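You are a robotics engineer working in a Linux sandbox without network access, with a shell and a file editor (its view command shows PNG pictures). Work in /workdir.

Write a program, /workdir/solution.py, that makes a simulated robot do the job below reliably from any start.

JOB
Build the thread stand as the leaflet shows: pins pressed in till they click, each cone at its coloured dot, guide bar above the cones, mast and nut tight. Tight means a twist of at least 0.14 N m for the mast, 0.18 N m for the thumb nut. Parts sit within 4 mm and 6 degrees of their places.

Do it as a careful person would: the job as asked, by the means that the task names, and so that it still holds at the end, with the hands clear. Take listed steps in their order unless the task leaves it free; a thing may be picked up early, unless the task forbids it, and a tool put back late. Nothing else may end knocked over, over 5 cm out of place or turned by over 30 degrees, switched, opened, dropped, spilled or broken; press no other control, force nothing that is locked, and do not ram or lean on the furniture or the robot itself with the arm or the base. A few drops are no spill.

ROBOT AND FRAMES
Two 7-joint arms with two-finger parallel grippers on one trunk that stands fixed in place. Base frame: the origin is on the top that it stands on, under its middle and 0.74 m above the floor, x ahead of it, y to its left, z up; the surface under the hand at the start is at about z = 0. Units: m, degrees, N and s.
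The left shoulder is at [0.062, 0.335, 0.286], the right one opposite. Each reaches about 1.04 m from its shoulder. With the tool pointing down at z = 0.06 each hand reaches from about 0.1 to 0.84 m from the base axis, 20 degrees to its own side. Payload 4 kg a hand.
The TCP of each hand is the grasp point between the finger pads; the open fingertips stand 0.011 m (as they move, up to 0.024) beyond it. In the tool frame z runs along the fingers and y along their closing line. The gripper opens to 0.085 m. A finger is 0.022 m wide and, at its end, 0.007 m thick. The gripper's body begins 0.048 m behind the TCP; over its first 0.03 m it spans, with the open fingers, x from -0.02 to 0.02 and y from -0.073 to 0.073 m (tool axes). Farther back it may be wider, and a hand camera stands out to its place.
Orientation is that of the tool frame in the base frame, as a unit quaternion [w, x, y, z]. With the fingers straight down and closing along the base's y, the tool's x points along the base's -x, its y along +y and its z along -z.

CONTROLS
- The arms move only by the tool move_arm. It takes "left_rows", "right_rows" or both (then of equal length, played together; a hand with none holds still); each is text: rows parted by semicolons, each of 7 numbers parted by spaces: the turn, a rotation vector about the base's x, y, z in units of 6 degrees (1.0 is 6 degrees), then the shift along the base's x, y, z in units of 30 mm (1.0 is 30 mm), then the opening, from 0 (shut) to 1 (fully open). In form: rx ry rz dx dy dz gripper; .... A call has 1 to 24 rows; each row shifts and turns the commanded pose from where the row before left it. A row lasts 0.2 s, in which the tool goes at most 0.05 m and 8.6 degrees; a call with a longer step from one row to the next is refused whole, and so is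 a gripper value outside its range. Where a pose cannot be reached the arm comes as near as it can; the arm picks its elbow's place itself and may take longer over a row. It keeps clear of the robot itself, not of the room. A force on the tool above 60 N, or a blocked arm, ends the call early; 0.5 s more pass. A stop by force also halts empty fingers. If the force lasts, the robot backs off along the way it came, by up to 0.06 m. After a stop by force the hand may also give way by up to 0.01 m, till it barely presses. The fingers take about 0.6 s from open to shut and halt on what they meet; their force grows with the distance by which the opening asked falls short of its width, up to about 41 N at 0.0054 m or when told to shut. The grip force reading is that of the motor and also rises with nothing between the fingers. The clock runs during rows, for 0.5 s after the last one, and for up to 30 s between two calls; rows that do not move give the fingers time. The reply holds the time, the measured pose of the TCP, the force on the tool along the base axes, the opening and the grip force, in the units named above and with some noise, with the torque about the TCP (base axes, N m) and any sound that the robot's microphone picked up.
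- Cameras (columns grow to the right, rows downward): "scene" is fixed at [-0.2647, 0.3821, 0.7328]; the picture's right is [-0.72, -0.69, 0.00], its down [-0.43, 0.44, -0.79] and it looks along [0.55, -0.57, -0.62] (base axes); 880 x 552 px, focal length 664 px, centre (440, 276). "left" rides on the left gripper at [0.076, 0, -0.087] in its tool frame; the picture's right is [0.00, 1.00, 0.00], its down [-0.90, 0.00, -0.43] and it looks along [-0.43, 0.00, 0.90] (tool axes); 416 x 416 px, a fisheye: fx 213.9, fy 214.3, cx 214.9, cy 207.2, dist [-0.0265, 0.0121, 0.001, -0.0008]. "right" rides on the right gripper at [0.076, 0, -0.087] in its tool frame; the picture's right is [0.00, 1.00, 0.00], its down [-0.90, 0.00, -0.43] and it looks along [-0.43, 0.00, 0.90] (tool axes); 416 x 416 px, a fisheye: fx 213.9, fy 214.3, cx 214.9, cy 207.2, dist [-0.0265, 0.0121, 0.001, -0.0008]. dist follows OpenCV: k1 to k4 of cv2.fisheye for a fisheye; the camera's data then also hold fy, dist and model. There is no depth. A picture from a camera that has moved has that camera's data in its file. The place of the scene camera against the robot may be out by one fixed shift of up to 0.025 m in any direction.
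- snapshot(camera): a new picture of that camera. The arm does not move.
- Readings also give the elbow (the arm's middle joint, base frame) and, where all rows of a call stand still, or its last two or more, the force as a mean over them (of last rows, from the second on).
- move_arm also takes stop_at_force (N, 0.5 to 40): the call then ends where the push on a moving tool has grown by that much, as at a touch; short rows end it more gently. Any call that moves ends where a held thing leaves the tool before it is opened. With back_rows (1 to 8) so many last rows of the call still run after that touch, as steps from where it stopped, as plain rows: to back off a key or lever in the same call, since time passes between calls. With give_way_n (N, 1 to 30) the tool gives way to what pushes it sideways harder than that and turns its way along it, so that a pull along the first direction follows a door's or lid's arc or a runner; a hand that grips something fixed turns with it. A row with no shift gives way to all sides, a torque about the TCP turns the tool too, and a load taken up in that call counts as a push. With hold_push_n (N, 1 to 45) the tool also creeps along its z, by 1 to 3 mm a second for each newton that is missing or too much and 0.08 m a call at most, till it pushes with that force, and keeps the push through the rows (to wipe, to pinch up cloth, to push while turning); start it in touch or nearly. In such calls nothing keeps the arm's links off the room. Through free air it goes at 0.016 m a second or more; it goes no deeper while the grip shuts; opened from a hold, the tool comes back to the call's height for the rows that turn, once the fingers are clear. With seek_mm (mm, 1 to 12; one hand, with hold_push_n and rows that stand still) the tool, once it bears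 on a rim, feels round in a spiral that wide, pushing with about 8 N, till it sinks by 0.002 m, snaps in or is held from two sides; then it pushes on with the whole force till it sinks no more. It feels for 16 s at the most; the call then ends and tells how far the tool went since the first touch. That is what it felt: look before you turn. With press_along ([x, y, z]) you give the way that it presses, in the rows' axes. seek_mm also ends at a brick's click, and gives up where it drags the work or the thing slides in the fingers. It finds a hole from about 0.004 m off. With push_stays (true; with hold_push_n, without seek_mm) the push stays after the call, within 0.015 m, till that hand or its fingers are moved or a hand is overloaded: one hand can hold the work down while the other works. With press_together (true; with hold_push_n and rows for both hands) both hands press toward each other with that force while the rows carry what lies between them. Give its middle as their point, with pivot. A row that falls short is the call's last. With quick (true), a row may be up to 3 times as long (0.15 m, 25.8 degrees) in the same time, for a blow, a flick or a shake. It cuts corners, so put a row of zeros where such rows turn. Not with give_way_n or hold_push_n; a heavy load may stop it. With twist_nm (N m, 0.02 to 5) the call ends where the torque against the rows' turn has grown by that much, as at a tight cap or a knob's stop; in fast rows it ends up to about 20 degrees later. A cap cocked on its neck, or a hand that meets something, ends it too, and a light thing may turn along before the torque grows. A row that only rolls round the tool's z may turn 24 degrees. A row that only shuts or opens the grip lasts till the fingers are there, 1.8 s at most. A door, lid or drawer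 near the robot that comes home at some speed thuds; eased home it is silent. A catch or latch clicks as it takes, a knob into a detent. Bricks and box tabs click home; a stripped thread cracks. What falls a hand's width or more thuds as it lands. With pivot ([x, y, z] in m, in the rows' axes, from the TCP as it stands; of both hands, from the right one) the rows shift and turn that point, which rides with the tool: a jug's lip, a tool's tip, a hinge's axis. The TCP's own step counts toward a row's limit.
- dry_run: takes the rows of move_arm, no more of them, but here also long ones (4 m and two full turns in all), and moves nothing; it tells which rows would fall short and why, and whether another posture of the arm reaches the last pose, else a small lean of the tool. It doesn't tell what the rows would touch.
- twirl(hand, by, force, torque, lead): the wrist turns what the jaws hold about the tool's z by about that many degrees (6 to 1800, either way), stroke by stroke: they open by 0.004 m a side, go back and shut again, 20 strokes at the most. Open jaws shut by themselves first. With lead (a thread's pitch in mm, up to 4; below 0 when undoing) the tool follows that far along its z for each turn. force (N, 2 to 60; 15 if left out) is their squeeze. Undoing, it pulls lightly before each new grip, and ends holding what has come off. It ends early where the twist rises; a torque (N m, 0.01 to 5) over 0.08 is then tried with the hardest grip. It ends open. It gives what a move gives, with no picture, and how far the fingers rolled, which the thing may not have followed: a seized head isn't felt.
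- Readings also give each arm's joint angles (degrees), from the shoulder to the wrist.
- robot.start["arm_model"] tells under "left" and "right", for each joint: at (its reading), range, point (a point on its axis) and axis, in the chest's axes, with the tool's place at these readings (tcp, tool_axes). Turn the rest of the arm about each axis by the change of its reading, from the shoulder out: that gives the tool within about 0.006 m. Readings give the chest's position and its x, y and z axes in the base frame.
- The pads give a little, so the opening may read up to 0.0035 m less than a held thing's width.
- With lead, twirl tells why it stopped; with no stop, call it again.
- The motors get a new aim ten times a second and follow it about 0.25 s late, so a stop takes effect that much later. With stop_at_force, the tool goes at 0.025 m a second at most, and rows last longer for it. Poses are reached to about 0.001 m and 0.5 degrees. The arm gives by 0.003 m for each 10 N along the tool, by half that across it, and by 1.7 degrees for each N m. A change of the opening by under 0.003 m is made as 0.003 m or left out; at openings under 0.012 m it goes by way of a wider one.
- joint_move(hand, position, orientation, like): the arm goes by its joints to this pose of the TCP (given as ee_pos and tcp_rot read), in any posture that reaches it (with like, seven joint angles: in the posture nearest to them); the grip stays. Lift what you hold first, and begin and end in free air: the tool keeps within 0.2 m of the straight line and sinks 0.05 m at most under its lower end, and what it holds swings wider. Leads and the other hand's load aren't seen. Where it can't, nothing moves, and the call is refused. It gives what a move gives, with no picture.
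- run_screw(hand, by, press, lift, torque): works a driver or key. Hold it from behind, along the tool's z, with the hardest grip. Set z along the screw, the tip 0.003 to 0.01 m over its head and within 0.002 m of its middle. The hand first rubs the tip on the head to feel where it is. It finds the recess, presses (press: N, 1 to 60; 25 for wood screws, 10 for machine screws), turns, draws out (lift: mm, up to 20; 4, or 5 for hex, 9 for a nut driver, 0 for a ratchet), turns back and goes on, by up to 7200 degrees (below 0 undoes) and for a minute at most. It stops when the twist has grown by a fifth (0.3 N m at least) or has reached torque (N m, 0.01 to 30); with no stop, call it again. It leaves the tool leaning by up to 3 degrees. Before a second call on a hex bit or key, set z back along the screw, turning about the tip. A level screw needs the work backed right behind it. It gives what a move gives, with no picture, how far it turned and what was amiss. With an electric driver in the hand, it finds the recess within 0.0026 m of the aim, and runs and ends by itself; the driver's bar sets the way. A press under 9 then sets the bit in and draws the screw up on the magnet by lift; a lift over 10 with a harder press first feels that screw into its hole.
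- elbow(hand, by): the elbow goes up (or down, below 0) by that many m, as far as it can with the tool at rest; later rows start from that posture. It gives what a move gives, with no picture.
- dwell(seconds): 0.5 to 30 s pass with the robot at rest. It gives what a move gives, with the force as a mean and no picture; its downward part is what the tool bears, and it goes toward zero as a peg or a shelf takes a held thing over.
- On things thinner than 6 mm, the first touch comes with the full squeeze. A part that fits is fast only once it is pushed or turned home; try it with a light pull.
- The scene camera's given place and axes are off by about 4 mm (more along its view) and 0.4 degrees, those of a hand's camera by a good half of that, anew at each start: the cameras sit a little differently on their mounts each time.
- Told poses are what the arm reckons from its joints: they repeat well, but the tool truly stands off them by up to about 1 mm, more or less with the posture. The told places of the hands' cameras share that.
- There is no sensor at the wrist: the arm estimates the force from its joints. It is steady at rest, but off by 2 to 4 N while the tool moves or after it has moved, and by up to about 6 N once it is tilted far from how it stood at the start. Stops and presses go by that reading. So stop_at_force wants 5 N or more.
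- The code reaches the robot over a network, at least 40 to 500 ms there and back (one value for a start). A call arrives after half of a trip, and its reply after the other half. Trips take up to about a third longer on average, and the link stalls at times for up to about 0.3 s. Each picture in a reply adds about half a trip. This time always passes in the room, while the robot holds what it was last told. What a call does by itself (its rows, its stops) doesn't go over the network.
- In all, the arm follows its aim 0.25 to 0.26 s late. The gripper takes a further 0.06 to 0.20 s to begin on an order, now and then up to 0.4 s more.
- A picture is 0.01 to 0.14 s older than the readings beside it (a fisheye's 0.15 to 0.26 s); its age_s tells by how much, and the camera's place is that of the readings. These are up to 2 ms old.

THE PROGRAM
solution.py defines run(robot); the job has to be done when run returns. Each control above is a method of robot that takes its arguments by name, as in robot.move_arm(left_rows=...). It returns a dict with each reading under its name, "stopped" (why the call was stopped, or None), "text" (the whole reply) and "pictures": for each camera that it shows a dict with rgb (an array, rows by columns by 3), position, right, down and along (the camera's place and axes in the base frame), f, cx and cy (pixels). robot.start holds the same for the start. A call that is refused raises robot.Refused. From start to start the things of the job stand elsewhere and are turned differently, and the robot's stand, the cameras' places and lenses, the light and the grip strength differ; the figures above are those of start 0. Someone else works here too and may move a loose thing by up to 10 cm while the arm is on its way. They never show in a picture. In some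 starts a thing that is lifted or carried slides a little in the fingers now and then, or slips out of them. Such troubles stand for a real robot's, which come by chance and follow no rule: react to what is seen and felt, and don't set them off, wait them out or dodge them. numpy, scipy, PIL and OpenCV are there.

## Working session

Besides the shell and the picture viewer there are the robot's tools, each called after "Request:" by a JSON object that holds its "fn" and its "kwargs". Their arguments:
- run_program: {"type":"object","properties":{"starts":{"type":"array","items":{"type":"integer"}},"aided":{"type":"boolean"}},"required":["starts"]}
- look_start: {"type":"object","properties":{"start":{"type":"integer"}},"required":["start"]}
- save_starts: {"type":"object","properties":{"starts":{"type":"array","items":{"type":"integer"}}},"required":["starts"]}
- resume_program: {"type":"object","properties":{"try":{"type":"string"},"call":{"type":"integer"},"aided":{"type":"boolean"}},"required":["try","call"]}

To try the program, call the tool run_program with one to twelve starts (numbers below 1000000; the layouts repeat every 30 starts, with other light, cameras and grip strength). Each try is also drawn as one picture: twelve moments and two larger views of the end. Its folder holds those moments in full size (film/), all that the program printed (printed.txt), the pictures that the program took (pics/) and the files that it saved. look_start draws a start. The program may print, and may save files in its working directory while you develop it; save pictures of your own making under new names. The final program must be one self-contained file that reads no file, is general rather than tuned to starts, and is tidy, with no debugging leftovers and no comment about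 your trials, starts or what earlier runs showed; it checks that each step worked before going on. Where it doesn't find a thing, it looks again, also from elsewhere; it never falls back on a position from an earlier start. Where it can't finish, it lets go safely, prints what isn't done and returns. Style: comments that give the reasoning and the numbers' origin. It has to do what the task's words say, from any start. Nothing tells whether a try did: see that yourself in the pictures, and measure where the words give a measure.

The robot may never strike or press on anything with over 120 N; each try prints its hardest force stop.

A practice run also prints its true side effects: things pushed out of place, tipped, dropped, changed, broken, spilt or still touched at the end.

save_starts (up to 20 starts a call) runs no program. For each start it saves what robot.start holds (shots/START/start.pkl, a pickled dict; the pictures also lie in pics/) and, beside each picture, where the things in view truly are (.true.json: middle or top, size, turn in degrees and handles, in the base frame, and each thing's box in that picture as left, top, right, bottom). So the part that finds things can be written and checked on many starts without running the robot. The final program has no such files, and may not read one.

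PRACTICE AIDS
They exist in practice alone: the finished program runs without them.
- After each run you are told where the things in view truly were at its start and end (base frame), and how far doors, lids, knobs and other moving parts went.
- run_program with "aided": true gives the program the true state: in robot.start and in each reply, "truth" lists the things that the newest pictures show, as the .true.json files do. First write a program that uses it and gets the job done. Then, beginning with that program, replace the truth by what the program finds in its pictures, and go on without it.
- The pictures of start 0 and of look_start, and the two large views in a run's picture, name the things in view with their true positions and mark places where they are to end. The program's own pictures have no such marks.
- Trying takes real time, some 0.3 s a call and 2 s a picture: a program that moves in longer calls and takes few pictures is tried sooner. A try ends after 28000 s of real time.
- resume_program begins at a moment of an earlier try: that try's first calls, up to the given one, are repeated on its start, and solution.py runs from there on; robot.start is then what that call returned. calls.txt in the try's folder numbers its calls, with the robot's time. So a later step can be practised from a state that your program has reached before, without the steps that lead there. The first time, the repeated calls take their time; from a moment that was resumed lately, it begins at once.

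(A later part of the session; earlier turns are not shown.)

View /workdir/v/a.png

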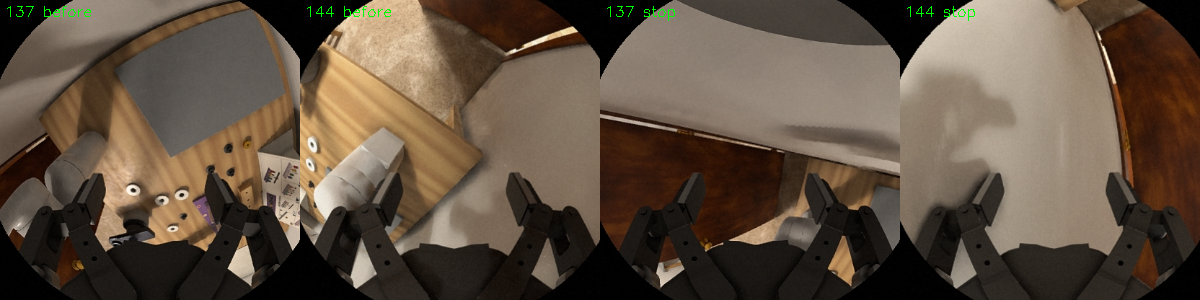

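```bash
cd /workdir && wc -l src/*.py solution.py && cat src/e_arm.py
```

```text
    32 src/a_head.py
   186 src/b2_parts.py
   198 src/b_geom.py
   152 src/c_view.py
   258 src/d2_find.py
   290 src/d_fit.py
   158 src/e_arm.py
   285 src/f_plan.py
   295 src/g_place.py
   546 src/h_job.py
    53 src/x_drop.py
    22 src/x_elbow.py
    82 src/x_faults.py
    35 src/x_resume.py
    45 src/x_stress.py
     5 src/x_surv2.py
    52 src/x_survey.py
    45 src/z_dev.py
  2367 solution.py
  5106 total
# ---------------------------------------------------------------- one arm

ROW_SHIFT, ROW_TURN = 0.03, 6.0      # the units of move_arm's rows
MOST_ROWS = 24
PARKED = np.array([0, -10, 0, 55, 0, 80, 0.0])   # whole forearm and hand above 0.7 m


class Arm:
    """Keeps one arm's readings and its commanded pose, from which move_arm's rows count."""

    def __init__(self, robot, name):
        self.robot, self.name = robot, name
        self.camera = Camera()
        self.heard = False    # whether a click has sounded since this was last cleared
        self.held = None      # the part in the fingers, in the tool's frame
        self.source = None    # where it stood, and the column in which it was picked up
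        self.read(robot.start if name + '_ee_pos' in robot.start else robot.dwell(seconds=0.5))
        self.opening = min(self.width, FULL_OPENING)
        self.aim_here()
        self.ceiling = self.tcp[2]      # the top of the column that it works in

    def read(self, reply):
        w, x, y, z = reply[self.name + '_tcp_rot']
        self.tool = Rotation.from_quat([x, y, z, w]).as_matrix()
        self.tcp = np.array(reply[self.name + '_ee_pos'], float)
        self.joints = np.array(reply[self.name + '_joint angles'], float)
        self.force = np.array(reply[self.name + '_wrist_force'], float)
        self.width = reply[self.name + '_width']
        self.stopped, self.text = reply.get('stopped') or '', reply.get('text', '')

    def aim_here(self):
        self.aim, self.aim_tool = self.tcp.copy(), self.tool.copy()

    def call(self, control, **arguments):
        self.read(getattr(self.robot, control)(**arguments))
        self.heard |= bool(re.search(r'heard:.*(snap|click)', self.text))
        if self.stopped:
            self.aim_here()
        slipped, load = 'left the tool' in self.stopped, self.held and self.load
        if slipped:
            # The closing fingers may catch the part again by its top: their width then tells.
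            self.read(self.robot.dwell(seconds=1.5))
        if self.held and self.width < 0.003:
            self.held = None
            raise Trouble('the part slipped out of the fingers', load)
        if self.held and slipped:
            raise Trouble('the part slipped in the fingers')

    def row(self, shift=(0, 0, 0), rotation=(0, 0, 0)):
        numbers = [*np.divide(rotation, ROW_TURN), *np.divide(shift, ROW_SHIFT),
                   self.opening / FULL_OPENING]
        return ' '.join(f'{number:.5f}' for number in numbers)

    def rows_to(self, tcp, tool, step):
        rotation = Rotation.from_matrix(tool @ self.aim_tool.T).as_rotvec(degrees=True)
        count = int(max(1, np.ceil(norm(tcp - self.aim) / step), np.ceil(norm(rotation) / 8)))
        return [self.row((tcp - self.aim) / count, rotation / count)] * count

    def play(self, rows, **options):
        self.call('move_arm', **{self.name + '_rows': ';'.join(rows)}, **options)

    def glide(self, tcp, tool=None, step=0.04, **options):
        """Moves in a straight line. False where a touch ended the move early."""
        tcp = np.array(tcp, float)
        tool = self.aim_tool if tool is None else tool
        rows = self.rows_to(tcp, tool, step)
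        for first in range(0, len(rows), MOST_ROWS):
            self.play(rows[first:first + MOST_ROWS], **options)
            if self.stopped:
                return False
        self.aim, self.aim_tool = tcp, tool
        return True

    def go(self, tcp, tool=None, step=0.04):
        """A straight move through free air that has to arrive."""
        force = self.force
        for _ in range(3):
            if not self.glide(tcp, tool, step):
                raise Trouble(f'the {self.name} arm was stopped: {self.stopped}')
            if norm(self.tcp - tcp) < 0.003:
                return
            if norm(self.force) > max(norm(force), 10):
                break
            # After a press the commanded pose lies deeper than the hand: start again from here.
            tool = self.aim_tool
            self.aim_here()
        raise Trouble(f'the {self.name} arm does not reach {np.round(tcp, 3)}')

    def feel_down(self, depth, step=0.0025):
        """Goes down by depth, or till it touches something. True where it touched.

        The force reading wanders by up to 4 N, so 6 N count as a touch; as it can also jump, a touch
        has to come twice. A stop is 0.25 s late: at 2.5 mm a row that adds 3 mm of give, or 10 N.
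        """
        floor = self.aim[2] - depth
        return not any(self.glide([*self.aim[:2], floor], step=step, stop_at_force=6) for _ in range(2))

    def reach_down(self, depth):
        """Takes the open fingers down round a part. They may find its support up to 3 mm higher than thought."""
        floor = self.aim[2] - depth
        if self.feel_down(depth, step=0.004):
            if self.tcp[2] > floor + 0.003:
                raise Trouble('the fingers met something on their way down')
            self.go(self.aim + 0.001 * UP)

    def press(self, travel):
        """Pushes down in steps of 2 mm, or 7 N, till it clicks, has gone that far or pushes with 45 N."""
        floor = self.tcp[2] - travel
        for _ in range(16):
            if self.heard or self.tcp[2] < floor or norm(self.force) > 45:
                break
            self.glide(self.aim - 0.002 * UP)
            dbg('press', self.tcp[2], self.force, self.heard)  # dev

    def withdraw(self, step=0.04):
        """Goes back up the column that it is in."""
        if self.aim[2] < self.ceiling - 0.001:
            self.go([*self.aim[:2], self.ceiling], step=step)

    @property
    def parked(self):
        return np.abs(self.joints - PARKED)[:6].max() < 5

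    @property
    def load(self):
        return self.held.carried(self.tcp, self.tool)

    def can_go(self, tcp, tool=None):
        rows = self.rows_to(np.array(tcp), self.aim_tool if tool is None else tool, 0.04)
        return 'fall short' not in self.robot.dry_run(**{self.name + '_rows': ';'.join(rows)})['text']

    def set_opening(self, opening):
        self.opening = float(np.clip(opening, 0, FULL_OPENING))
        self.play([self.row()])

    def swing(self, joints, tcp=None, tool=None, splits=2):
        """Goes by the joints to that posture; a swing that is refused is made in two halves."""
        if tcp is None:
            tcp, tool = forward(self.name, joints)[2:]
        x, y, z, w = Rotation.from_matrix(tool).as_quat()
        try:
            self.call('joint_move', hand=self.name, position=tcp.tolist(),
                      orientation=[w, x, y, z], like=np.round(joints, 1).tolist())
        except self.robot.Refused:
            if not splits:
                raise
            self.swing((self.joints + joints) / 2, splits=splits - 1)
            self.swing(joints, tcp, tool, splits - 1)
        if self.stopped:
            raise Trouble(f'the {self.name} arm was stopped: {self.stopped}')
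        self.aim, self.aim_tool = tcp.copy(), tool

    def look(self):
        """A picture at rest: it is up to 0.26 s old, so the arm first stands still for longer."""
        self.call('dwell', seconds=0.5)
        picture = self.robot.snapshot(camera=self.name)['pictures'][self.name]
        _v = View(self.camera, picture, self.tcp, self.tool, self.width); _v.k = len(_pics) - 1; return _v  # dev
        return View(self.camera, picture, self.tcp, self.tool, self.width)
```

```bash
cd /workdir && cat src/a_head.py src/b2_parts.py
```

```text
"""Builds the thread stand in the leaflet's order: mast, pins, seats, cones, caps, bar, nut.

Everything is found with the two hand cameras, which are first calibrated on the base's dots.
Lengths are in metres, angles in degrees, forces in newtons.
"""
import itertools
import re
from collections import Counter
from contextlib import suppress
from dataclasses import dataclass, field, replace
from functools import cached_property, reduce

import cv2
import numpy as np
from scipy.optimize import least_squares
from scipy.spatial.transform import Rotation

UP = np.array([0.0, 0.0, 1.0])
LEVEL = np.array([1.0, 1.0, 0.0])      # takes the height out of a vector
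HANDS = ('left', 'right')


class Trouble(Exception):
    """A step did not work; the caller looks again and retries, or gives up."""

    def __init__(self, reason, lost=None):
        super().__init__(reason)
        self.lost = lost      # a part that is now missing, where it was last known to be


class NoWay(Trouble):
    """An arm has no clear way to its goal; it stands in free air."""
# ---------------------------------------------------------------- the kit
# All sizes were measured in the hand cameras' pictures or felt with the fingers.

BASE_HALF = (0.155, 0.0425)
BASE_TOP = 0.016
SOCKETS = (-0.122, -0.052, 0.052, 0.122)      # along the base
SOCKET_TOP = 0.027
DOT_SIDE = -0.032                             # each socket's dot lies this far across the base
PIN_SPACING = 0.05                            # in the block that the pins come in
BLOCK_TOP = 0.025
PIN_FOOT, MAST_FOOT = 0.005, 0.012            # heights at which they stand in their holders
LEAFLET_HALF = 0.215
CONE_COLOURS = ('red', 'yellow', 'green', 'blue')


@dataclass(frozen=True)
class Kind:
    name: str
    paint: tuple     # names in COLOURS; a cone has its thread's
    body: tuple      # stacked cylinders: (radius, lower end, upper end) from the part's foot
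    rims: tuple      # circles that show as edges: (radius, height)
    width: float     # where it is gripped
    low: float       # the fingertips stay this far above its foot
    mid: float       # the height on its axis that lies on the pads' middle line
    leans: tuple     # of the tool as it fits the part, the best first
    entry: float     # height of its foot above the table where it meets its pin, stud or socket
    rest: float      # where it comes to bear, before any pressing or screwing
    home: float      # and where it ends
    falls: tuple = ()    # tilts at which its shape lets it lie or lean
    holds: tuple = ()    # heights on its axis at which a fallen one is gripped, the best first

    @property
    def height(self):
        return self.body[-1][2]


LEANS = (0, 12, -12, 24, -24, 36, -36)
STEEL_PAINT = ('wood', 'white', 'grey')      # it passes for any of these; its tint tells more
MAST = Kind('mast', paint=STEEL_PAINT,
            body=((0.009, 0, 0.012), (0.006, 0.012, 0.124), (0.0125, 0.124, 0.15), (0.003, 0.15, 0.172)),
            rims=((0.0125, 0.15),), width=0.025, low=0.128, mid=0.14, leans=LEANS[:5],
            entry=0.030, rest=0.020, home=BASE_TOP, falls=(88.4,), holds=(0.1, 0.08))
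PIN = Kind('pin', paint=STEEL_PAINT, body=((0.004, 0, 0.096),),
           rims=((0.0037, 0.0955),), width=0.008, low=0.066, mid=0.083, leans=LEANS,
           entry=0.028, rest=0.021, home=BASE_TOP, falls=(90,), holds=(0.07, 0.05))
# A seat goes 96 mm down its pin, which passes the palm only if the tool leans by 27 degrees or more.
SEAT = Kind('seat', paint=('white', 'grey'), body=((0.024, 0, 0.013),),
            rims=((0.0235, 0.013), (0.009, 0.013)), width=0.047, low=0.003, mid=0.016, leans=(36, 43, 30, 50),
            entry=0.112, rest=BASE_TOP, home=BASE_TOP, falls=(25, 45, 68, 90), holds=(0.0065,))
# The thread tapers from 21 to 16 mm of radius, between a white foot and a white top.
CONE = Kind('cone', paint=(),
            body=((0.021, 0, 0.004), (0.02, 0.004, 0.017), (0.019, 0.017, 0.03), (0.018, 0.03, 0.043),
                  (0.0167, 0.043, 0.055), (0.013, 0.055, 0.062)),
            rims=((0.013, 0.062), (0.0047, 0.062)), width=0.038, low=0.03, mid=0.046, leans=LEANS,
            entry=0.112, rest=0.029, home=0.029, falls=(95, 180), holds=(0.036, 0.026, 0.046))
CAP = Kind('cap', paint=('black', 'grey'), body=((0.016, 0, 0.0025), (0.012, 0.0025, 0.005), (0.0088, 0.005, 0.016)),
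           rims=((0.016, 0.003), (0.0085, 0.016), (0.0043, 0.016)), width=0.017, low=0.0065, mid=0.016, leans=LEANS,
           entry=0.112, rest=0.091, home=0.091, falls=(117, 180), holds=(0.0012,))
BAR = Kind('bar', paint=('black', 'grey'), body=((0.009, 0, 0.012),),
           rims=((0.0035, 0.012),), width=0.018, low=0.003, mid=0.014, leans=(0, 12, 24),
           entry=0.188, rest=0.166, home=0.166)
NUT = Kind('nut', paint=('yellow',), body=((0.0135, 0, 0.016),),
           rims=((0.0135, 0.016), (0.003, 0.016)), width=0.027, low=0.004, mid=0.014, leans=(0,),
           entry=0.188, rest=0.184, home=0.178, falls=(90,), holds=(0.008,))
STEEL = (MAST, PIN)
BAR_HALF = (0.138, 0.009, 0.006)


@dataclass(eq=False)
class Part:
    kind: Kind
    foot: np.ndarray
    frame: np.ndarray = field(default_factory=lambda: np.eye(3))
    colour: str = ''

    def at(self, point):
        return self.foot + point @ self.frame.T

    @property
    def paint(self):
        return self.kind.paint or (self.colour,)

    @property
    def middle(self):
        return self.at(UP * self.kind.height / 2)

    @property
    def yaw(self):
        """Of the bar's length, or of the way that a fallen part's top points."""
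        return np.degrees(np.arctan2(-self.frame[0, 1], self.frame[1, 1]))

    @property
    def tilt(self):
        return np.degrees(np.arccos(np.clip(self.frame[2, 2], -1, 1)))

    @property
    def fallen(self):
        return self.tilt > 10

    @property
    def span(self):
        """The heights of its lowest and its highest point."""
        heights = [self.at(UP * end)[2] + side * radius * norm(self.frame[:2, 2])
                   for radius, *ends in self.kind.body for end in ends for side in (-1, 1)]
        return min(heights), max(heights)

    def carried(self, origin, frame=np.eye(3)):
        """The same part in the frame that this origin and frame are given in."""
        return Part(self.kind, origin + frame @ self.foot, frame @ self.frame, self.colour)

    def posed(self, middle, tilt, yaw):
        frame = turn('z', yaw) @ turn('y', tilt)
        return Part(self.kind, middle - frame[:, 2] * self.kind.height / 2, frame, self.colour)

    def resting(self, spot, tilt, yaw):
        """The same part on the table, with its middle above the spot."""
        part = self.posed(spot, tilt, yaw)
        return part.carried(-part.span[0] * UP)

    def solids(self):
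        if self.kind is BAR:
            return [box(self.middle, BAR_HALF, self.frame)]
        return [rod(self.at(UP * low), self.at(UP * high), radius) for radius, low, high in self.kind.body]

    def balls(self):
        """Balls (x, y, z, radius) that fill out the part."""
        if self.kind is BAR:
            balls = np.array([(x, 0, 0.006, 0.01) for x in np.linspace(-0.13, 0.13, 15)])
        else:
            balls = np.array([(0, 0, z, radius) for radius, low, high in self.kind.body
                              for z in np.linspace(low, high, int((high - low) / 0.015) + 3)[1:-1]])
        return np.column_stack([self.at(balls[:, :3]), balls[:, 3]])


@dataclass
class Base:
    middle: np.ndarray
    yaw: float

    def at(self, along, across=0.0, height=0.0):
        return self.middle + turn('z', self.yaw) @ [along, across, height]

    def solids(self):
        plate = box(self.at(0, 0, BASE_TOP / 2), (*BASE_HALF, BASE_TOP / 2), turn('z', self.yaw))
        sockets = [rod(self.at(along), self.at(along, 0, SOCKET_TOP), 0.008) for along in SOCKETS]
        return [plate, rod(self.at(0), self.at(0, 0, MAST.entry), 0.003)] + sockets


@dataclass(frozen=True)
class Step:
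    """A part and its place along the base."""
    kind: Kind
    along: float = 0.0
    colour: str = ''

    def __str__(self):
        where = f' at socket {SOCKETS.index(self.along) + 1}' if self.along else ''
        return f'{self.colour} {self.kind.name}{where}'.strip()

    def part(self, base, height=None):
        foot = base.at(self.along, 0, self.kind.home if height is None else height)
        return Part(self.kind, foot, turn('z', base.yaw), self.colour)


def under_leaflet(leaflet):
    edge, frame = leaflet[0], turn('z', leaflet[1])
    return box(edge + frame @ [0.1, 0, 0], (0.1, LEAFLET_HALF, 0.1), frame)


def furniture(leaflet):
    """The leaflet, which leans back by 31 degrees; and, less sure, the carton beside it and the wall."""
    edge, frame = leaflet[0], turn('z', leaflet[1])
    sheet = box(edge + frame @ [0.08, 0, 0.133], (0.004, LEAFLET_HALF + 0.01, 0.157), frame @ turn('y', 31))
    carton = box(edge + frame @ [0.09, -LEAFLET_HALF - 0.2, 0.045], (0.09, 0.17, 0.045), frame)
    return sheet, [carton, box([edge[0] + 0.29, 0, 1], (0.1, 2, 1))]


def holders(parts):
    """The wooden plate under the mast and the block under the pins; both stay when the parts are gone."""
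    solids = [rod(part.foot - MAST_FOOT * UP, part.foot, 0.04) for part in parts if part.kind is MAST]
    pins = [part.foot * LEVEL for part in parts if part.kind is PIN]
    if len(pins) > 1:
        first, last = max(itertools.combinations(pins, 2), key=lambda ends: norm(ends[0] - ends[1]))
        yaw = np.degrees(np.arctan2(*(last - first)[1::-1]))
        solids.append(box((first + last) / 2, (norm(last - first) / 2 + 0.028, 0.022, BLOCK_TOP), turn('z', yaw)))
    return solids
```

```bash
cd /workdir && cat src/b_geom.py src/f_plan.py
```

```text
# ---------------------------------------------------------------- geometry

def turn(axis, degrees):
    """Rotation matrices about 'x', 'y' or 'z' for an angle or an array of angles."""
    angle = np.radians(np.asarray(degrees, float))
    i, j = {'x': (1, 2), 'y': (2, 0), 'z': (0, 1)}[axis]
    out = np.zeros(angle.shape + (3, 3)) + np.eye(3)
    out[..., i, i] = out[..., j, j] = np.cos(angle)
    out[..., j, i] = np.sin(angle)
    out[..., i, j] = -np.sin(angle)
    return out


def wrap(degrees, period=360.0):
    return (degrees + period / 2) % period - period / 2


def norm(vectors):
    return np.linalg.norm(vectors, axis=-1)


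def unit(vectors):
    return vectors / np.maximum(norm(vectors), 1e-12)[..., None]


def frame_along(axis):
    """Some frame whose z is the given direction."""
    z = unit(np.asarray(axis, float))
    x = unit(np.cross([0, 1, 0] if abs(z[1]) < 0.9 else [1, 0, 0], z))
    return np.column_stack([x, np.cross(z, x), z])


def tool_frame(yaw, tilt=0.0):
    """Fingers down, camera toward -x; then leant by tilt (camera on top) and turned by yaw."""
    return turn('z', yaw) @ turn('y', tilt) @ np.diag([-1.0, 1.0, -1.0])


@dataclass
class Solid:
    """An obstacle: a box, or a cylinder about its frame's z."""
    centre: np.ndarray
    half: tuple
    frame: np.ndarray
    round: bool = False

    def distance(self, points):
        local = np.abs((points - self.centre) @ self.frame)
        if self.round:
            over = np.stack([np.hypot(local[..., 0], local[..., 1]), local[..., 2]], -1)
        else:
            over = local
        over = over - self.half
        return norm(np.maximum(over, 0)) + np.minimum(over.max(-1), 0)


def box(centre, half, frame=np.eye(3)):
    return Solid(np.asarray(centre, float), tuple(half), frame)


def rod(start, end, radius):
    start, end = np.asarray(start, float), np.asarray(end, float)
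    return Solid((start + end) / 2, (radius, norm(end - start) / 2), frame_along(end - start), True)


def clearance(centres, radii, solids):
    """Least gap between sets of balls (centres: ... x balls x 3) and the solids, up to 0.1 m."""
    gap = np.full(centres.shape[:-2], 0.1)
    low, high = centres.reshape(-1, 3).min(0), centres.reshape(-1, 3).max(0)
    for solid in solids:
        apart = norm(solid.centre - np.clip(solid.centre, low, high))
        if apart < norm(solid.half) + radii.max() + 0.1:
            gap = np.minimum(gap, (solid.distance(centres) - radii).min(-1))
    return gap


# ---------------------------------------------------------------- the robot's shape

# Link lengths and joint ranges as robot.start['arm_model'] gives them. The links' small sideways
# offsets are left out, which costs up to 15 mm: good enough to choose postures and to keep the
# arm's links clear, while the hand's own clearance is always worked out from its exact pose.
SIDE = {'left': 1, 'right': -1}
UPPER_ARM, FOREARM, WRIST_TO_TCP = 0.4208, 0.3143, 0.3095
JOINT_LOW = np.array([-175, -126, -175, 2, -175, -117, -175.0])
JOINT_HIGH = np.array([175, 126, 175, 145, 175, 117, 175.0])
FULL_OPENING = 0.085
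FINGER_HALF_WIDTH = 0.011


def shoulder(hand):
    return np.array([0.06, 0.33 * SIDE[hand], 0.2858])


def forward(hand, joints):
    """Elbow, wrist, TCP and tool frame for joint angles (... x 7)."""
    q = np.moveaxis(np.asarray(joints, float), -1, 0)
    side = SIDE[hand]
    frame = turn('z', -side * q[0]) @ turn('y', q[1])
    elbow = shoulder(hand) + UPPER_ARM * frame[..., 2]
    frame = frame @ turn('z', side * q[2]) @ turn('y', q[3])
    wrist = elbow + FOREARM * frame[..., 2]
    frame = frame @ turn('z', side * q[4]) @ turn('y', q[5]) @ turn('z', side * q[6] + 180)
    return elbow, wrist, wrist + WRIST_TO_TCP * frame[..., 2], frame


def split_zyz(frame, flip):
    """Angles a, b, c with frame = Rz(a) Ry(b) Rz(c); flip picks the solution with b < 0."""
    first = np.degrees(np.arctan2(frame[..., 1, 2], frame[..., 0, 2]))
    bend = np.degrees(np.arccos(np.clip(frame[..., 2, 2], -1, 1)))
    last = np.degrees(np.arctan2(frame[..., 2, 1], -frame[..., 2, 0]))
    return wrap(first + 180 * flip), np.where(flip, -bend, bend), wrap(last + 180 * flip)


def inverse(hand, tcp, frame, swivel=0.0, flip=False):
    """Joint angles for TCP poses, with the elbow swung by swivel out of its highest place.

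    Beyond reach the elbow comes out straight, which lies outside its range.
    """
    reach = tcp - WRIST_TO_TCP * frame[..., 2] - shoulder(hand)
    length = np.clip(norm(reach), 0.15, UPPER_ARM + FOREARM - 1e-5)[..., None]
    along = unit(reach)
    foot = (UPPER_ARM ** 2 - FOREARM ** 2 + length ** 2) / (2 * length)
    rise = unit(UP - along * along[..., 2:])
    swivel = np.radians(swivel)[..., None]
    rise = np.cos(swivel) * rise + np.sin(swivel) * np.cross(along, rise)
    upper = unit(along * foot + rise * np.sqrt(UPPER_ARM ** 2 - foot ** 2))
    fore = unit(along * length - upper * UPPER_ARM)
    hinge = unit(np.cross(upper, fore))
    first = np.stack([np.cross(hinge, upper), hinge, upper], -1)
    a1, q2, a3 = split_zyz(first, first[..., 2, 0] > 0)
    q4 = np.degrees(np.arccos(np.clip((upper * fore).sum(-1), -1, 1)))
    rest = np.swapaxes(first @ turn('y', q4), -1, -2) @ frame @ turn('z', 180)
    a5, q6, a7 = split_zyz(rest, flip)
    side = SIDE[hand]
    return np.stack(np.broadcast_arrays(-side * a1, q2, side * a3, q4, side * a5, q6, side * a7), -1)


def joint_margin(joints):
    return np.minimum(joints - JOINT_LOW, JOINT_HIGH - joints).min(-1)


def fingertip(width):
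    """How far the fingertips stand beyond the TCP: they swing on links 57 mm long."""
    return np.sqrt(0.05715 ** 2 - (width / 2 - 0.0052) ** 2) - 0.0323


def hand_balls(width, closing_to=None):
    """Balls (x, y, z, radius; tool frame) that cover the gripper, its cameras and the wrist.

    The outline is measured in pictures of the gripper, in mm.
    """
    y, z = 500 * width, 1000 * fingertip(width if closing_to is None else closing_to)
    finger = [(x, y + 3.5, z - 4, 4) for x in (-7.5, 0, 7.5)]
    finger += [(x, y + r - 1, z - back, r) for x in (-5, 5) for back, r in ((14, 6), (25, 7))]
    finger += [(0, y + 11, z - 37, 12), (0, y + 18, z - 51, 14)]
    finger += [(x, 30 + 0.5 * y, -57, 15) for x in (-5, 5)]
    finger += [(x, 44 + 0.3 * y, -80, 16) for x in (-5, 5)]
    finger += [(0, 13, -68, 21), (-41, 7, -101, 16), (-41, 7, -114, 16), (55, 28, -153, 24)]
    balls = finger + [(x, -side, back, r) for x, side, back, r in finger]
    balls += [(0, 0, -112, 38), (0, 0, -135, 39), (82, 0, -100, 21), (52, 0, -115, 14)]
    balls += [(55, 0, -153, 24)] + [(0, 0, -back, 46) for back in (170, 205, 240, 275)]
    return np.array(balls) / 1000


def placed(balls, tcp, frame):
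    """Centres of tool-frame balls at the given poses."""
    return tcp[..., None, :] + balls[:, :3] @ np.swapaxes(frame, -1, -2)


def link_balls(hand, joints):
    """Balls along the forearm and the outer half of the upper arm; 60 mm covers the housings."""
    elbow, wrist = (point[..., None, :] for point in forward(hand, joints)[:2])
    upper = shoulder(hand) + np.linspace(0.45, 1, 5)[:, None] * (elbow - shoulder(hand))
    fore = elbow + np.linspace(0.2, 1, 5)[:, None] * (wrist - elbow)
    return np.concatenate([upper, fore], -2), np.full(10, 0.06)


def arm_solids(hand, joints):
    """An arm as an obstacle for the other one."""
    elbow, wrist, tcp, _ = forward(hand, joints)
    return [rod(shoulder(hand), elbow, 0.07), rod(elbow, wrist, 0.07), rod(wrist, tcp, 0.1)]


def trunk_solids():
    """The two arms' pedestals and the camera post between them, as the pictures show them."""
    solids = [rod([0, 0, 0], [0, 0, 0.08], 0.052), rod([0, 0, 0], [0, 0, 0.15], 0.035),
              box([-0.01, 0, 0.14], (0.085, 0.03, 0.018)),
              rod([0.01, 0, 0.15], [-0.25, 0, 0.9], 0.03)]
    for hand in HANDS:
        x, y, z = shoulder(hand)
        solids += [rod([x, y, 0], [x, y, z], 0.05), box([x - 0.05, y, 0.04], (0.03, 0.04, 0.04)),
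                   rod([x, y, z - 0.05], [x, y, z + 0.06], 0.072)]
    return solids


def trunk_balls():
    """The same, roughly, as balls: for what they hide from a camera."""
    balls = [(0, 0, 0.03, 0.05), (0, 0, 0.08, 0.04)] + [(x, 0, 0.14, 0.028) for x in (-0.06, -0.02, 0.02, 0.05)]
    return balls + [(*shoulder(hand)[:2], z, 0.046) for hand in HANDS for z in np.arange(0.03, 0.32, 0.04)]
# ---------------------------------------------------------------- planning

YAWS = np.arange(0, 360, 6.0)
SWIVELS = np.array([0, -15, 15, -30, 30, -50, 50.0])
TRAVEL_HEIGHT = 0.22      # fingertips and loads travel above the finished stand's 0.194 m
FINGER_ROOM = 0.005       # between each open finger and its part; more would meet the mast
FINGER_ROOMS = ((FINGER_ROOM, 0), (0.0025, 80))      # with their costs: less will do in a tight place
LOOK_HEIGHT = 0.06        # from this far above its pin, a held cone no longer hides the pin's top
PIN_SLIDE = 0.008         # a pin may slide this far in the fingers while it is pressed
TABLE = box([0.3, 0, -0.5], (2, 2, 0.5))


@dataclass
class Room:
    """Obstacles: those whose place is known, and those that are placed on the safe side."""
    firm: list
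    vague: list


@dataclass(eq=False)
class Grip:
    """A way to pick a part up."""
    held: Part           # the part in the tool's frame
    lean: float          # of the tool
    yaws: np.ndarray     # that the tool may have
    width: float
    opening: float
    cost: float
    play: float = 0.004      # between its width and the fingers' reading: the pads give by 3.5 mm

    @property
    def open_hand(self):
        return hand_balls(self.opening, self.width)


def in_hand(part, width, lean, tilt, point, depth):
    """A tilted part in the frame of a leaning tool.

    The part's given point lies on the pads' middle line, depth above the fingertips' lower corners.
    """
    to_tips = (depth - FINGER_HALF_WIDTH * abs(np.sin(np.radians(lean)))) / np.cos(np.radians(lean))
    frame = tool_frame(0, lean - tilt).T
    return Part(part.kind, (fingertip(width) - to_tips) * UP - frame @ point, frame, part.colour)


def upright_lean(held):
    """The tool's lean at which the part that it holds is upright."""
    return np.degrees(np.arctan2(held.frame[0, 2], -held.frame[2, 2]))


def lowest_tip(width, tool):
    """The height of the fingertips' lower corners above the TCP."""
    return fingertip(width) * tool[2, 2] - FINGER_HALF_WIDTH * abs(tool[2, 0])


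def headroom(held, tool):
    """How far the hand rises from its grip till the fingertips are above the part."""
    return held.carried(0, tool).span[1] - lowest_tip(held.kind.width, tool) + 0.004


def standing_grips(part, leans):
    """The best first. The bar may also be held off its middle, where that is hemmed in."""
    kind = part.kind
    offsets = (0, 0.026, -0.026, 0.06, -0.06, 0.09, -0.09, 0.12, -0.12) if kind is BAR else (0,)
    yaws = part.yaw + np.array([0, 180]) if kind is BAR else YAWS
    for (room, cost), offset, (rank, lean) in itertools.product(FINGER_ROOMS, offsets, enumerate(leans)):
        held = in_hand(part, kind.width, lean, 0, [offset, 0, kind.mid], kind.mid - kind.low)
        yield Grip(held, lean, yaws, kind.width, kind.width + 2 * room,
                   cost + rank * (16 if kind in STEEL else 6) + 800 * abs(offset))


def fallen_grips(part):
    """Across the axis, with the tool leaning along it; the camera may be on either side."""
    # Either end of a pin can be its top.
    poses = [part] + [part.posed(part.middle, 180 - part.tilt, part.yaw + 180)] * (part.kind is PIN)
    for pose, (room, cost), (rank, hold), lean, side in itertools.product(
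            poses, FINGER_ROOMS, enumerate(part.kind.holds), range(-40, 61, 10), (1, -1)):
        width = 2 * next(radius for radius, _, high in part.kind.body if hold <= high)
        yaws = YAWS if pose.tilt > 170 else np.array([pose.yaw + 90 - 90 * side])
        balls = hand_balls(width)
        # The fingertips stop 2 mm above what it lies on, or 1 mm for the thin pin. To stay above
        # something low beside it, 4 mm of pad beyond its axis will also do.
        deep = np.clip(pose.at(hold * UP)[2] - pose.span[0] - 0.002, 0.003, 0.014)
        for depth in {deep, min(deep, 0.004 + FINGER_HALF_WIDTH * abs(np.sin(np.radians(lean))))}:
            held = in_hand(pose, width, lean, side * pose.tilt, hold * UP, depth)
            if clearance(balls[:, :3], balls[:, 3], held.solids()) > -0.0035:      # only the pads meet the part
                yield Grip(held, lean, yaws, width, width + 2 * room,
                           cost + 10 * rank + 0.3 * abs(lean) + 60 * (depth < deep))


def rough_grips(part):
    """From any side, for a short part that has rolled against something. The pads may turn it as they close."""
    for side, lean, aside in itertools.product(range(0, 360, 15), range(-40, 61, 20), (0, 0.006, -0.006)):
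        to_tool = tool_frame(part.yaw + side, lean).T
        centred = part.carried(-to_tool @ part.middle, to_tool)
        width = 2 * np.abs(centred.carried(0, turn('x', 90)).span).max()
        between_pads = in_hand(part, width, lean, 0, [aside, 0, 0], 0.01).foot
        yield Grip(centred.carried(between_pads), lean, np.array([part.yaw + side]), width,
                   min(width + 2 * FINGER_ROOM, FULL_OPENING),
                   0.3 * abs(lean) + abs(wrap(side, 90)) + 5000 * abs(aside), play=width - 0.008)


def relay_grips(part):
    """The grips for taking a part to an open spot, each with a lean for setting it down and a cost."""
    for grip in fallen_grips(part) if part.fallen else standing_grips(part, LEANS):
        # At the table the hand has room to lean from -45 to 65 degrees. A turn by 70 is enough
        # for a part to tip onto its foot, and takes a cap that is upside down half the way.
        upright = upright_lean(grip.held)
        turned = np.clip(upright, -45, 65)
        for lean in [grip.lean] + [turned] * int(abs(turned - grip.lean) >= 70 and part.kind not in STEEL):
            yield grip, lean, grip.cost + 3 * abs(lean - upright)
    if part.fallen and part.kind not in STEEL:
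        yield from ((grip, grip.lean, grip.cost + 4 * part.tilt) for grip in rough_grips(part))


def fitting_grips(part):
    """The grips with which the part can go straight to its place."""
    if part.kind in STEEL and part.fallen:
        return [grip for grip in fallen_grips(part) if -52 < upright_lean(grip.held) < 82]
    # The steel parts are too thin to be stood up on the table first. The others are, if they lie or are perched.
    if part.kind not in STEEL and (part.fallen or part.foot[2] > 0.001):
        return []
    return list(standing_grips(part, part.kind.leans))


def crowding(gap, least, enough):
    """A cost that is 0 for a gap that is enough, 100 for the least one, and infinite below that."""
    return np.where(gap < least, np.inf, 100 * np.clip((enough - gap) / (enough - least), 0, 1) ** 2)


def hand_cost(balls, tcps, tools, room):
    centres, radii = placed(balls, tcps, tools), balls[:, 3]
    behind_fingers = balls[:, 2] < -0.03
    return (crowding(clearance(centres, radii, room.firm), 0.0, 0.02)
            + crowding(clearance(centres, radii, room.vague), -0.01, 0.02)
            + crowding((centres[..., 2] - radii)[..., behind_fingers].min(-1), 0.004, 0.014))


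def link_gap(hand, joints, balls, room):
    """How far the links stay from the room, and the hand from its own upper arm."""
    elbow, _, tcp, tool = forward(hand, joints)
    upper = (elbow - shoulder(hand))[..., None, :]
    balls = balls[balls[:, 3] > 0.015]
    offsets = placed(balls, tcp, tool) - shoulder(hand)
    along = np.clip((offsets * upper).sum(-1, keepdims=True) / UPPER_ARM ** 2, 0.2, 1)
    own = (norm(offsets - along * upper) - balls[:, 3] - 0.045).min(-1)
    return np.minimum(own, clearance(*link_balls(hand, joints), [TABLE, *room.firm, *room.vague]))


@dataclass(eq=False)
class Column:
    """A posture in which an arm goes straight down from the top to its work, and up again."""
    hand: str
    top: np.ndarray
    tool: np.ndarray
    joints: np.ndarray
    cost: float


def columns(hand, tcps, tools, rises, balls, room, extra_cost=0.0):
    """All workable columns over these poses of the TCP; rises are the least and the wanted height."""
    least, wanted = rises[0], max(rises)
    heights = np.union1d(np.linspace(0, least, 2 + int(least / 0.025)),
                         np.linspace(least, wanted, 2 + int((wanted - least) / 0.04)))
    path = tcps[:, None] + heights[:, None] * UP
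    cost = hand_cost(balls, path, tools[:, None], room)
    extra_cost = np.broadcast_to(extra_cost, len(tcps))
    workable = np.flatnonzero(cost[:, heights <= least].max(1) + extra_cost < np.inf)
    pose, swivel, flip = (grid.ravel() for grid in np.meshgrid(workable, SWIVELS, [0, 1]))
    joints = inverse(hand, path[pose], tools[pose, None], swivel[:, None], flip[:, None])
    # A jump between neighbouring heights is a joint that would have to pass its end or a singularity.
    jump = np.abs(np.diff(joints, axis=1, prepend=joints[:, :1])).max(-1) > 25
    cost = (cost[pose] + crowding(joint_margin(joints), 3, 20) + crowding(np.abs(joints[..., 5]), 8, 25)
            + np.where(jump, np.inf, 0))
    kept = np.flatnonzero(cost[:, heights <= least].max(1) < np.inf)
    if len(kept):
        cost[kept] += crowding(link_gap(hand, joints[kept], balls, room), 0.0, 0.05)
    # A column costs as much as its worst height, and more the lower it ends.
    cost = np.maximum.accumulate(cost, 1) + np.where(heights < least, np.inf, 500 * (wanted - heights))
    top = cost.argmin(1)
    cost = cost.min(1) + extra_cost[pose] + 0.8 * abs(swivel) + 15 * flip
    return [Column(hand, path[pose[i], top[i]], tools[pose[i]], joints[i, top[i]], cost[i])
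            for i in np.flatnonzero(cost < np.inf)]


def view_columns(hand, place, yaw, room, extra_cost=0.0):
    """Poses that have the camera at this place, with the tool upright and at about this yaw."""
    turned = np.arange(-90, 91, 15)
    tools = tool_frame(yaw + turned)
    return columns(hand, place - tools @ CAMERA_IN_TOOL, tools, (0, 0), hand_balls(FULL_OPENING), room,
                   extra_cost + 0.6 * abs(turned))


def pick_columns(hand, part, grip, room):
    tools = tool_frame(grip.yaws, grip.lean)
    rises = (0.09, TRAVEL_HEIGHT - part.span[0])
    return columns(hand, part.middle - tools @ grip.held.middle, tools, rises, grip.open_hand, room)


def place_columns(hand, target, held, room):
    """The fingers open only at the bottom; on the way up they close again, to pass the mast."""
    kind = target.kind
    tools = tool_frame(target.yaw + (np.array([0, 180]) if kind is BAR else YAWS), upright_lean(held))
    tcps = target.foot - tools @ held.foot - (PIN_SLIDE if kind is PIN else 0) * UP
    opened = tcps[:, None] + np.linspace(0, headroom(held, tools[0]), 3)[:, None] * UP
    open_hand = hand_balls(kind.width + 2 * FINGER_ROOM, kind.width)
    opening_cost = 0.5 * hand_cost(open_hand, opened, tools[:, None], room).max(1)
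    rises = (kind.entry + LOOK_HEIGHT - kind.home, TRAVEL_HEIGHT - kind.home)
    return columns(hand, tcps, tools, rises, hand_balls(kind.width), room, opening_cost)


def rest_columns(hand, grip, lean, spots, room, roll=0.0):
    """Columns that set the held part on the table at one of the spots, with the tool at this lean and roll."""
    tools = np.repeat(turn('z', YAWS[::3]) @ turn('x', roll) @ tool_frame(0, lean), len(spots), 0)
    height = -min(grip.held.carried(0, tools[0]).span[0], lowest_tip(grip.width, tools[0]))
    tcps = (np.resize(spots, (len(tools), 3)) - tools @ grip.held.middle) * LEVEL + height * UP
    load = grip.held.balls()
    hemmed_in = crowding(clearance(placed(load, tcps, tools), load[:, 3], room.firm + room.vague), 0.01, 0.06)
    return columns(hand, tcps, tools, (0.09, TRAVEL_HEIGHT), grip.open_hand, room, hemmed_in)


def nudge_columns(hand, part, room):
    """Columns beyond the ends of a lying pin or mast, each with a stroke that pushes that end aslant.

    At 24 degrees to the axis, a friction of 0.45 makes the end follow the shut fingers.
    """
    balls = hand_balls(0) - [0, 0, 0, 0.003]      # the part's own place vouches for the room along its axis
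    tools, strokes = tool_frame(part.yaw + np.array([90, 270])), {}
    for end, side in itertools.product((0, 180), (1, -1)):
        frame = turn('z', part.yaw + end)
        tcp = part.middle * LEVEL + frame @ [part.kind.height / 2 + 0.013, side * 0.008, fingertip(0) + 0.002]
        stroke = frame @ [-0.045, side * 0.02, 0]
        swept = hand_cost(balls, tcp + np.linspace(0, 1, 4)[:, None, None] * stroke, tools, room).max(0)
        found = columns(hand, np.array([tcp, tcp]), tools, (0.09, TRAVEL_HEIGHT), balls, room, swept)
        strokes.update(dict.fromkeys(found, stroke))
    return strokes


def twirl_columns(hand, target, grip, stroke, room):
    """Upright columns from which the open hand can roll clockwise by stroke degrees."""
    kind, tools = target.kind, tool_frame(YAWS)
    tcps = target.foot - tools @ grip.held.foot
    around = hand_cost(hand_balls(kind.width + 0.012, kind.width), tcps, tools, room)
    swept = np.max([np.roll(around, turned) for turned in range(int(stroke / YAWS[1]) + 3)], 0)
    found = columns(hand, tcps, tools, (0.05, TRAVEL_HEIGHT - kind.home - kind.low), grip.open_hand, room, swept)
    # Tightening turns the last joint toward its end on the arm's own side: it starts well short of that.
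    return [column for column in found if -135 < SIDE[hand] * column.joints[6] < max(-60, 130 - stroke)]


def swing_cost(start, end):
    """The joints move together at about 20 degrees a second: 2 for each second."""
    return 0.1 * np.abs(start - end).max(-1)


def route(hand, start, goal, balls, room, random, detour):
    """Postures on the way to the goal that keep these balls, the hand and its load, clear."""
    def gaps(joints):
        """The least gaps, in all of these postures, to the firm things and to the vague ones."""
        centres = placed(balls, *forward(hand, joints)[2:])
        firm = np.minimum(clearance(centres, balls[:, 3], [TABLE, *room.firm]), link_gap(hand, joints, balls, room))
        return np.array([firm.min(), clearance(centres, balls[:, 3], room.vague).min()])

    def clear(first, last):
        return all(gaps(np.linspace(first, last, 3 + int(np.abs(first - last).max() / 4))) > needed)

    def way_to(via, direct, *others):
        near = sorted(others, key=lambda way: swing_cost(way[-1], via) + 5 * len(way))[:2]
        return next((way for way in [direct, *near] if clear(way[-1], via)), None)

    # 25 mm covers the error of the arm's model; an end that is tighter than that has to be accepted.
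    needed = np.minimum([0.025, 0.01], gaps(np.array([start, goal])) - [0.004, 0.01])
    if not detour and clear(start, goal):
        return []
    # Clear swings spread from both ends, ever wider and partly toward the parked posture, till they meet.
    trees = [[start]], [[goal]]
    for spread in np.linspace(6, 40, 500):
        via = random.dirichlet([1, 1, 0.4]) @ [start, goal, PARKED] + random.normal(0, spread, 7)
        via = np.clip(via, JOINT_LOW + 8, JOINT_HIGH - 8)
        if all(gaps(via[None]) > needed):
            ways = [way_to(via, *tree) for tree in trees]
            if all(ways):
                return [*ways[0][1:], via, *ways[1][:0:-1]]
            for tree, way in zip(trees, ways):
                tree += [[*way, via]] if way else []
    raise NoWay(f'the {hand} arm finds no clear way')
```

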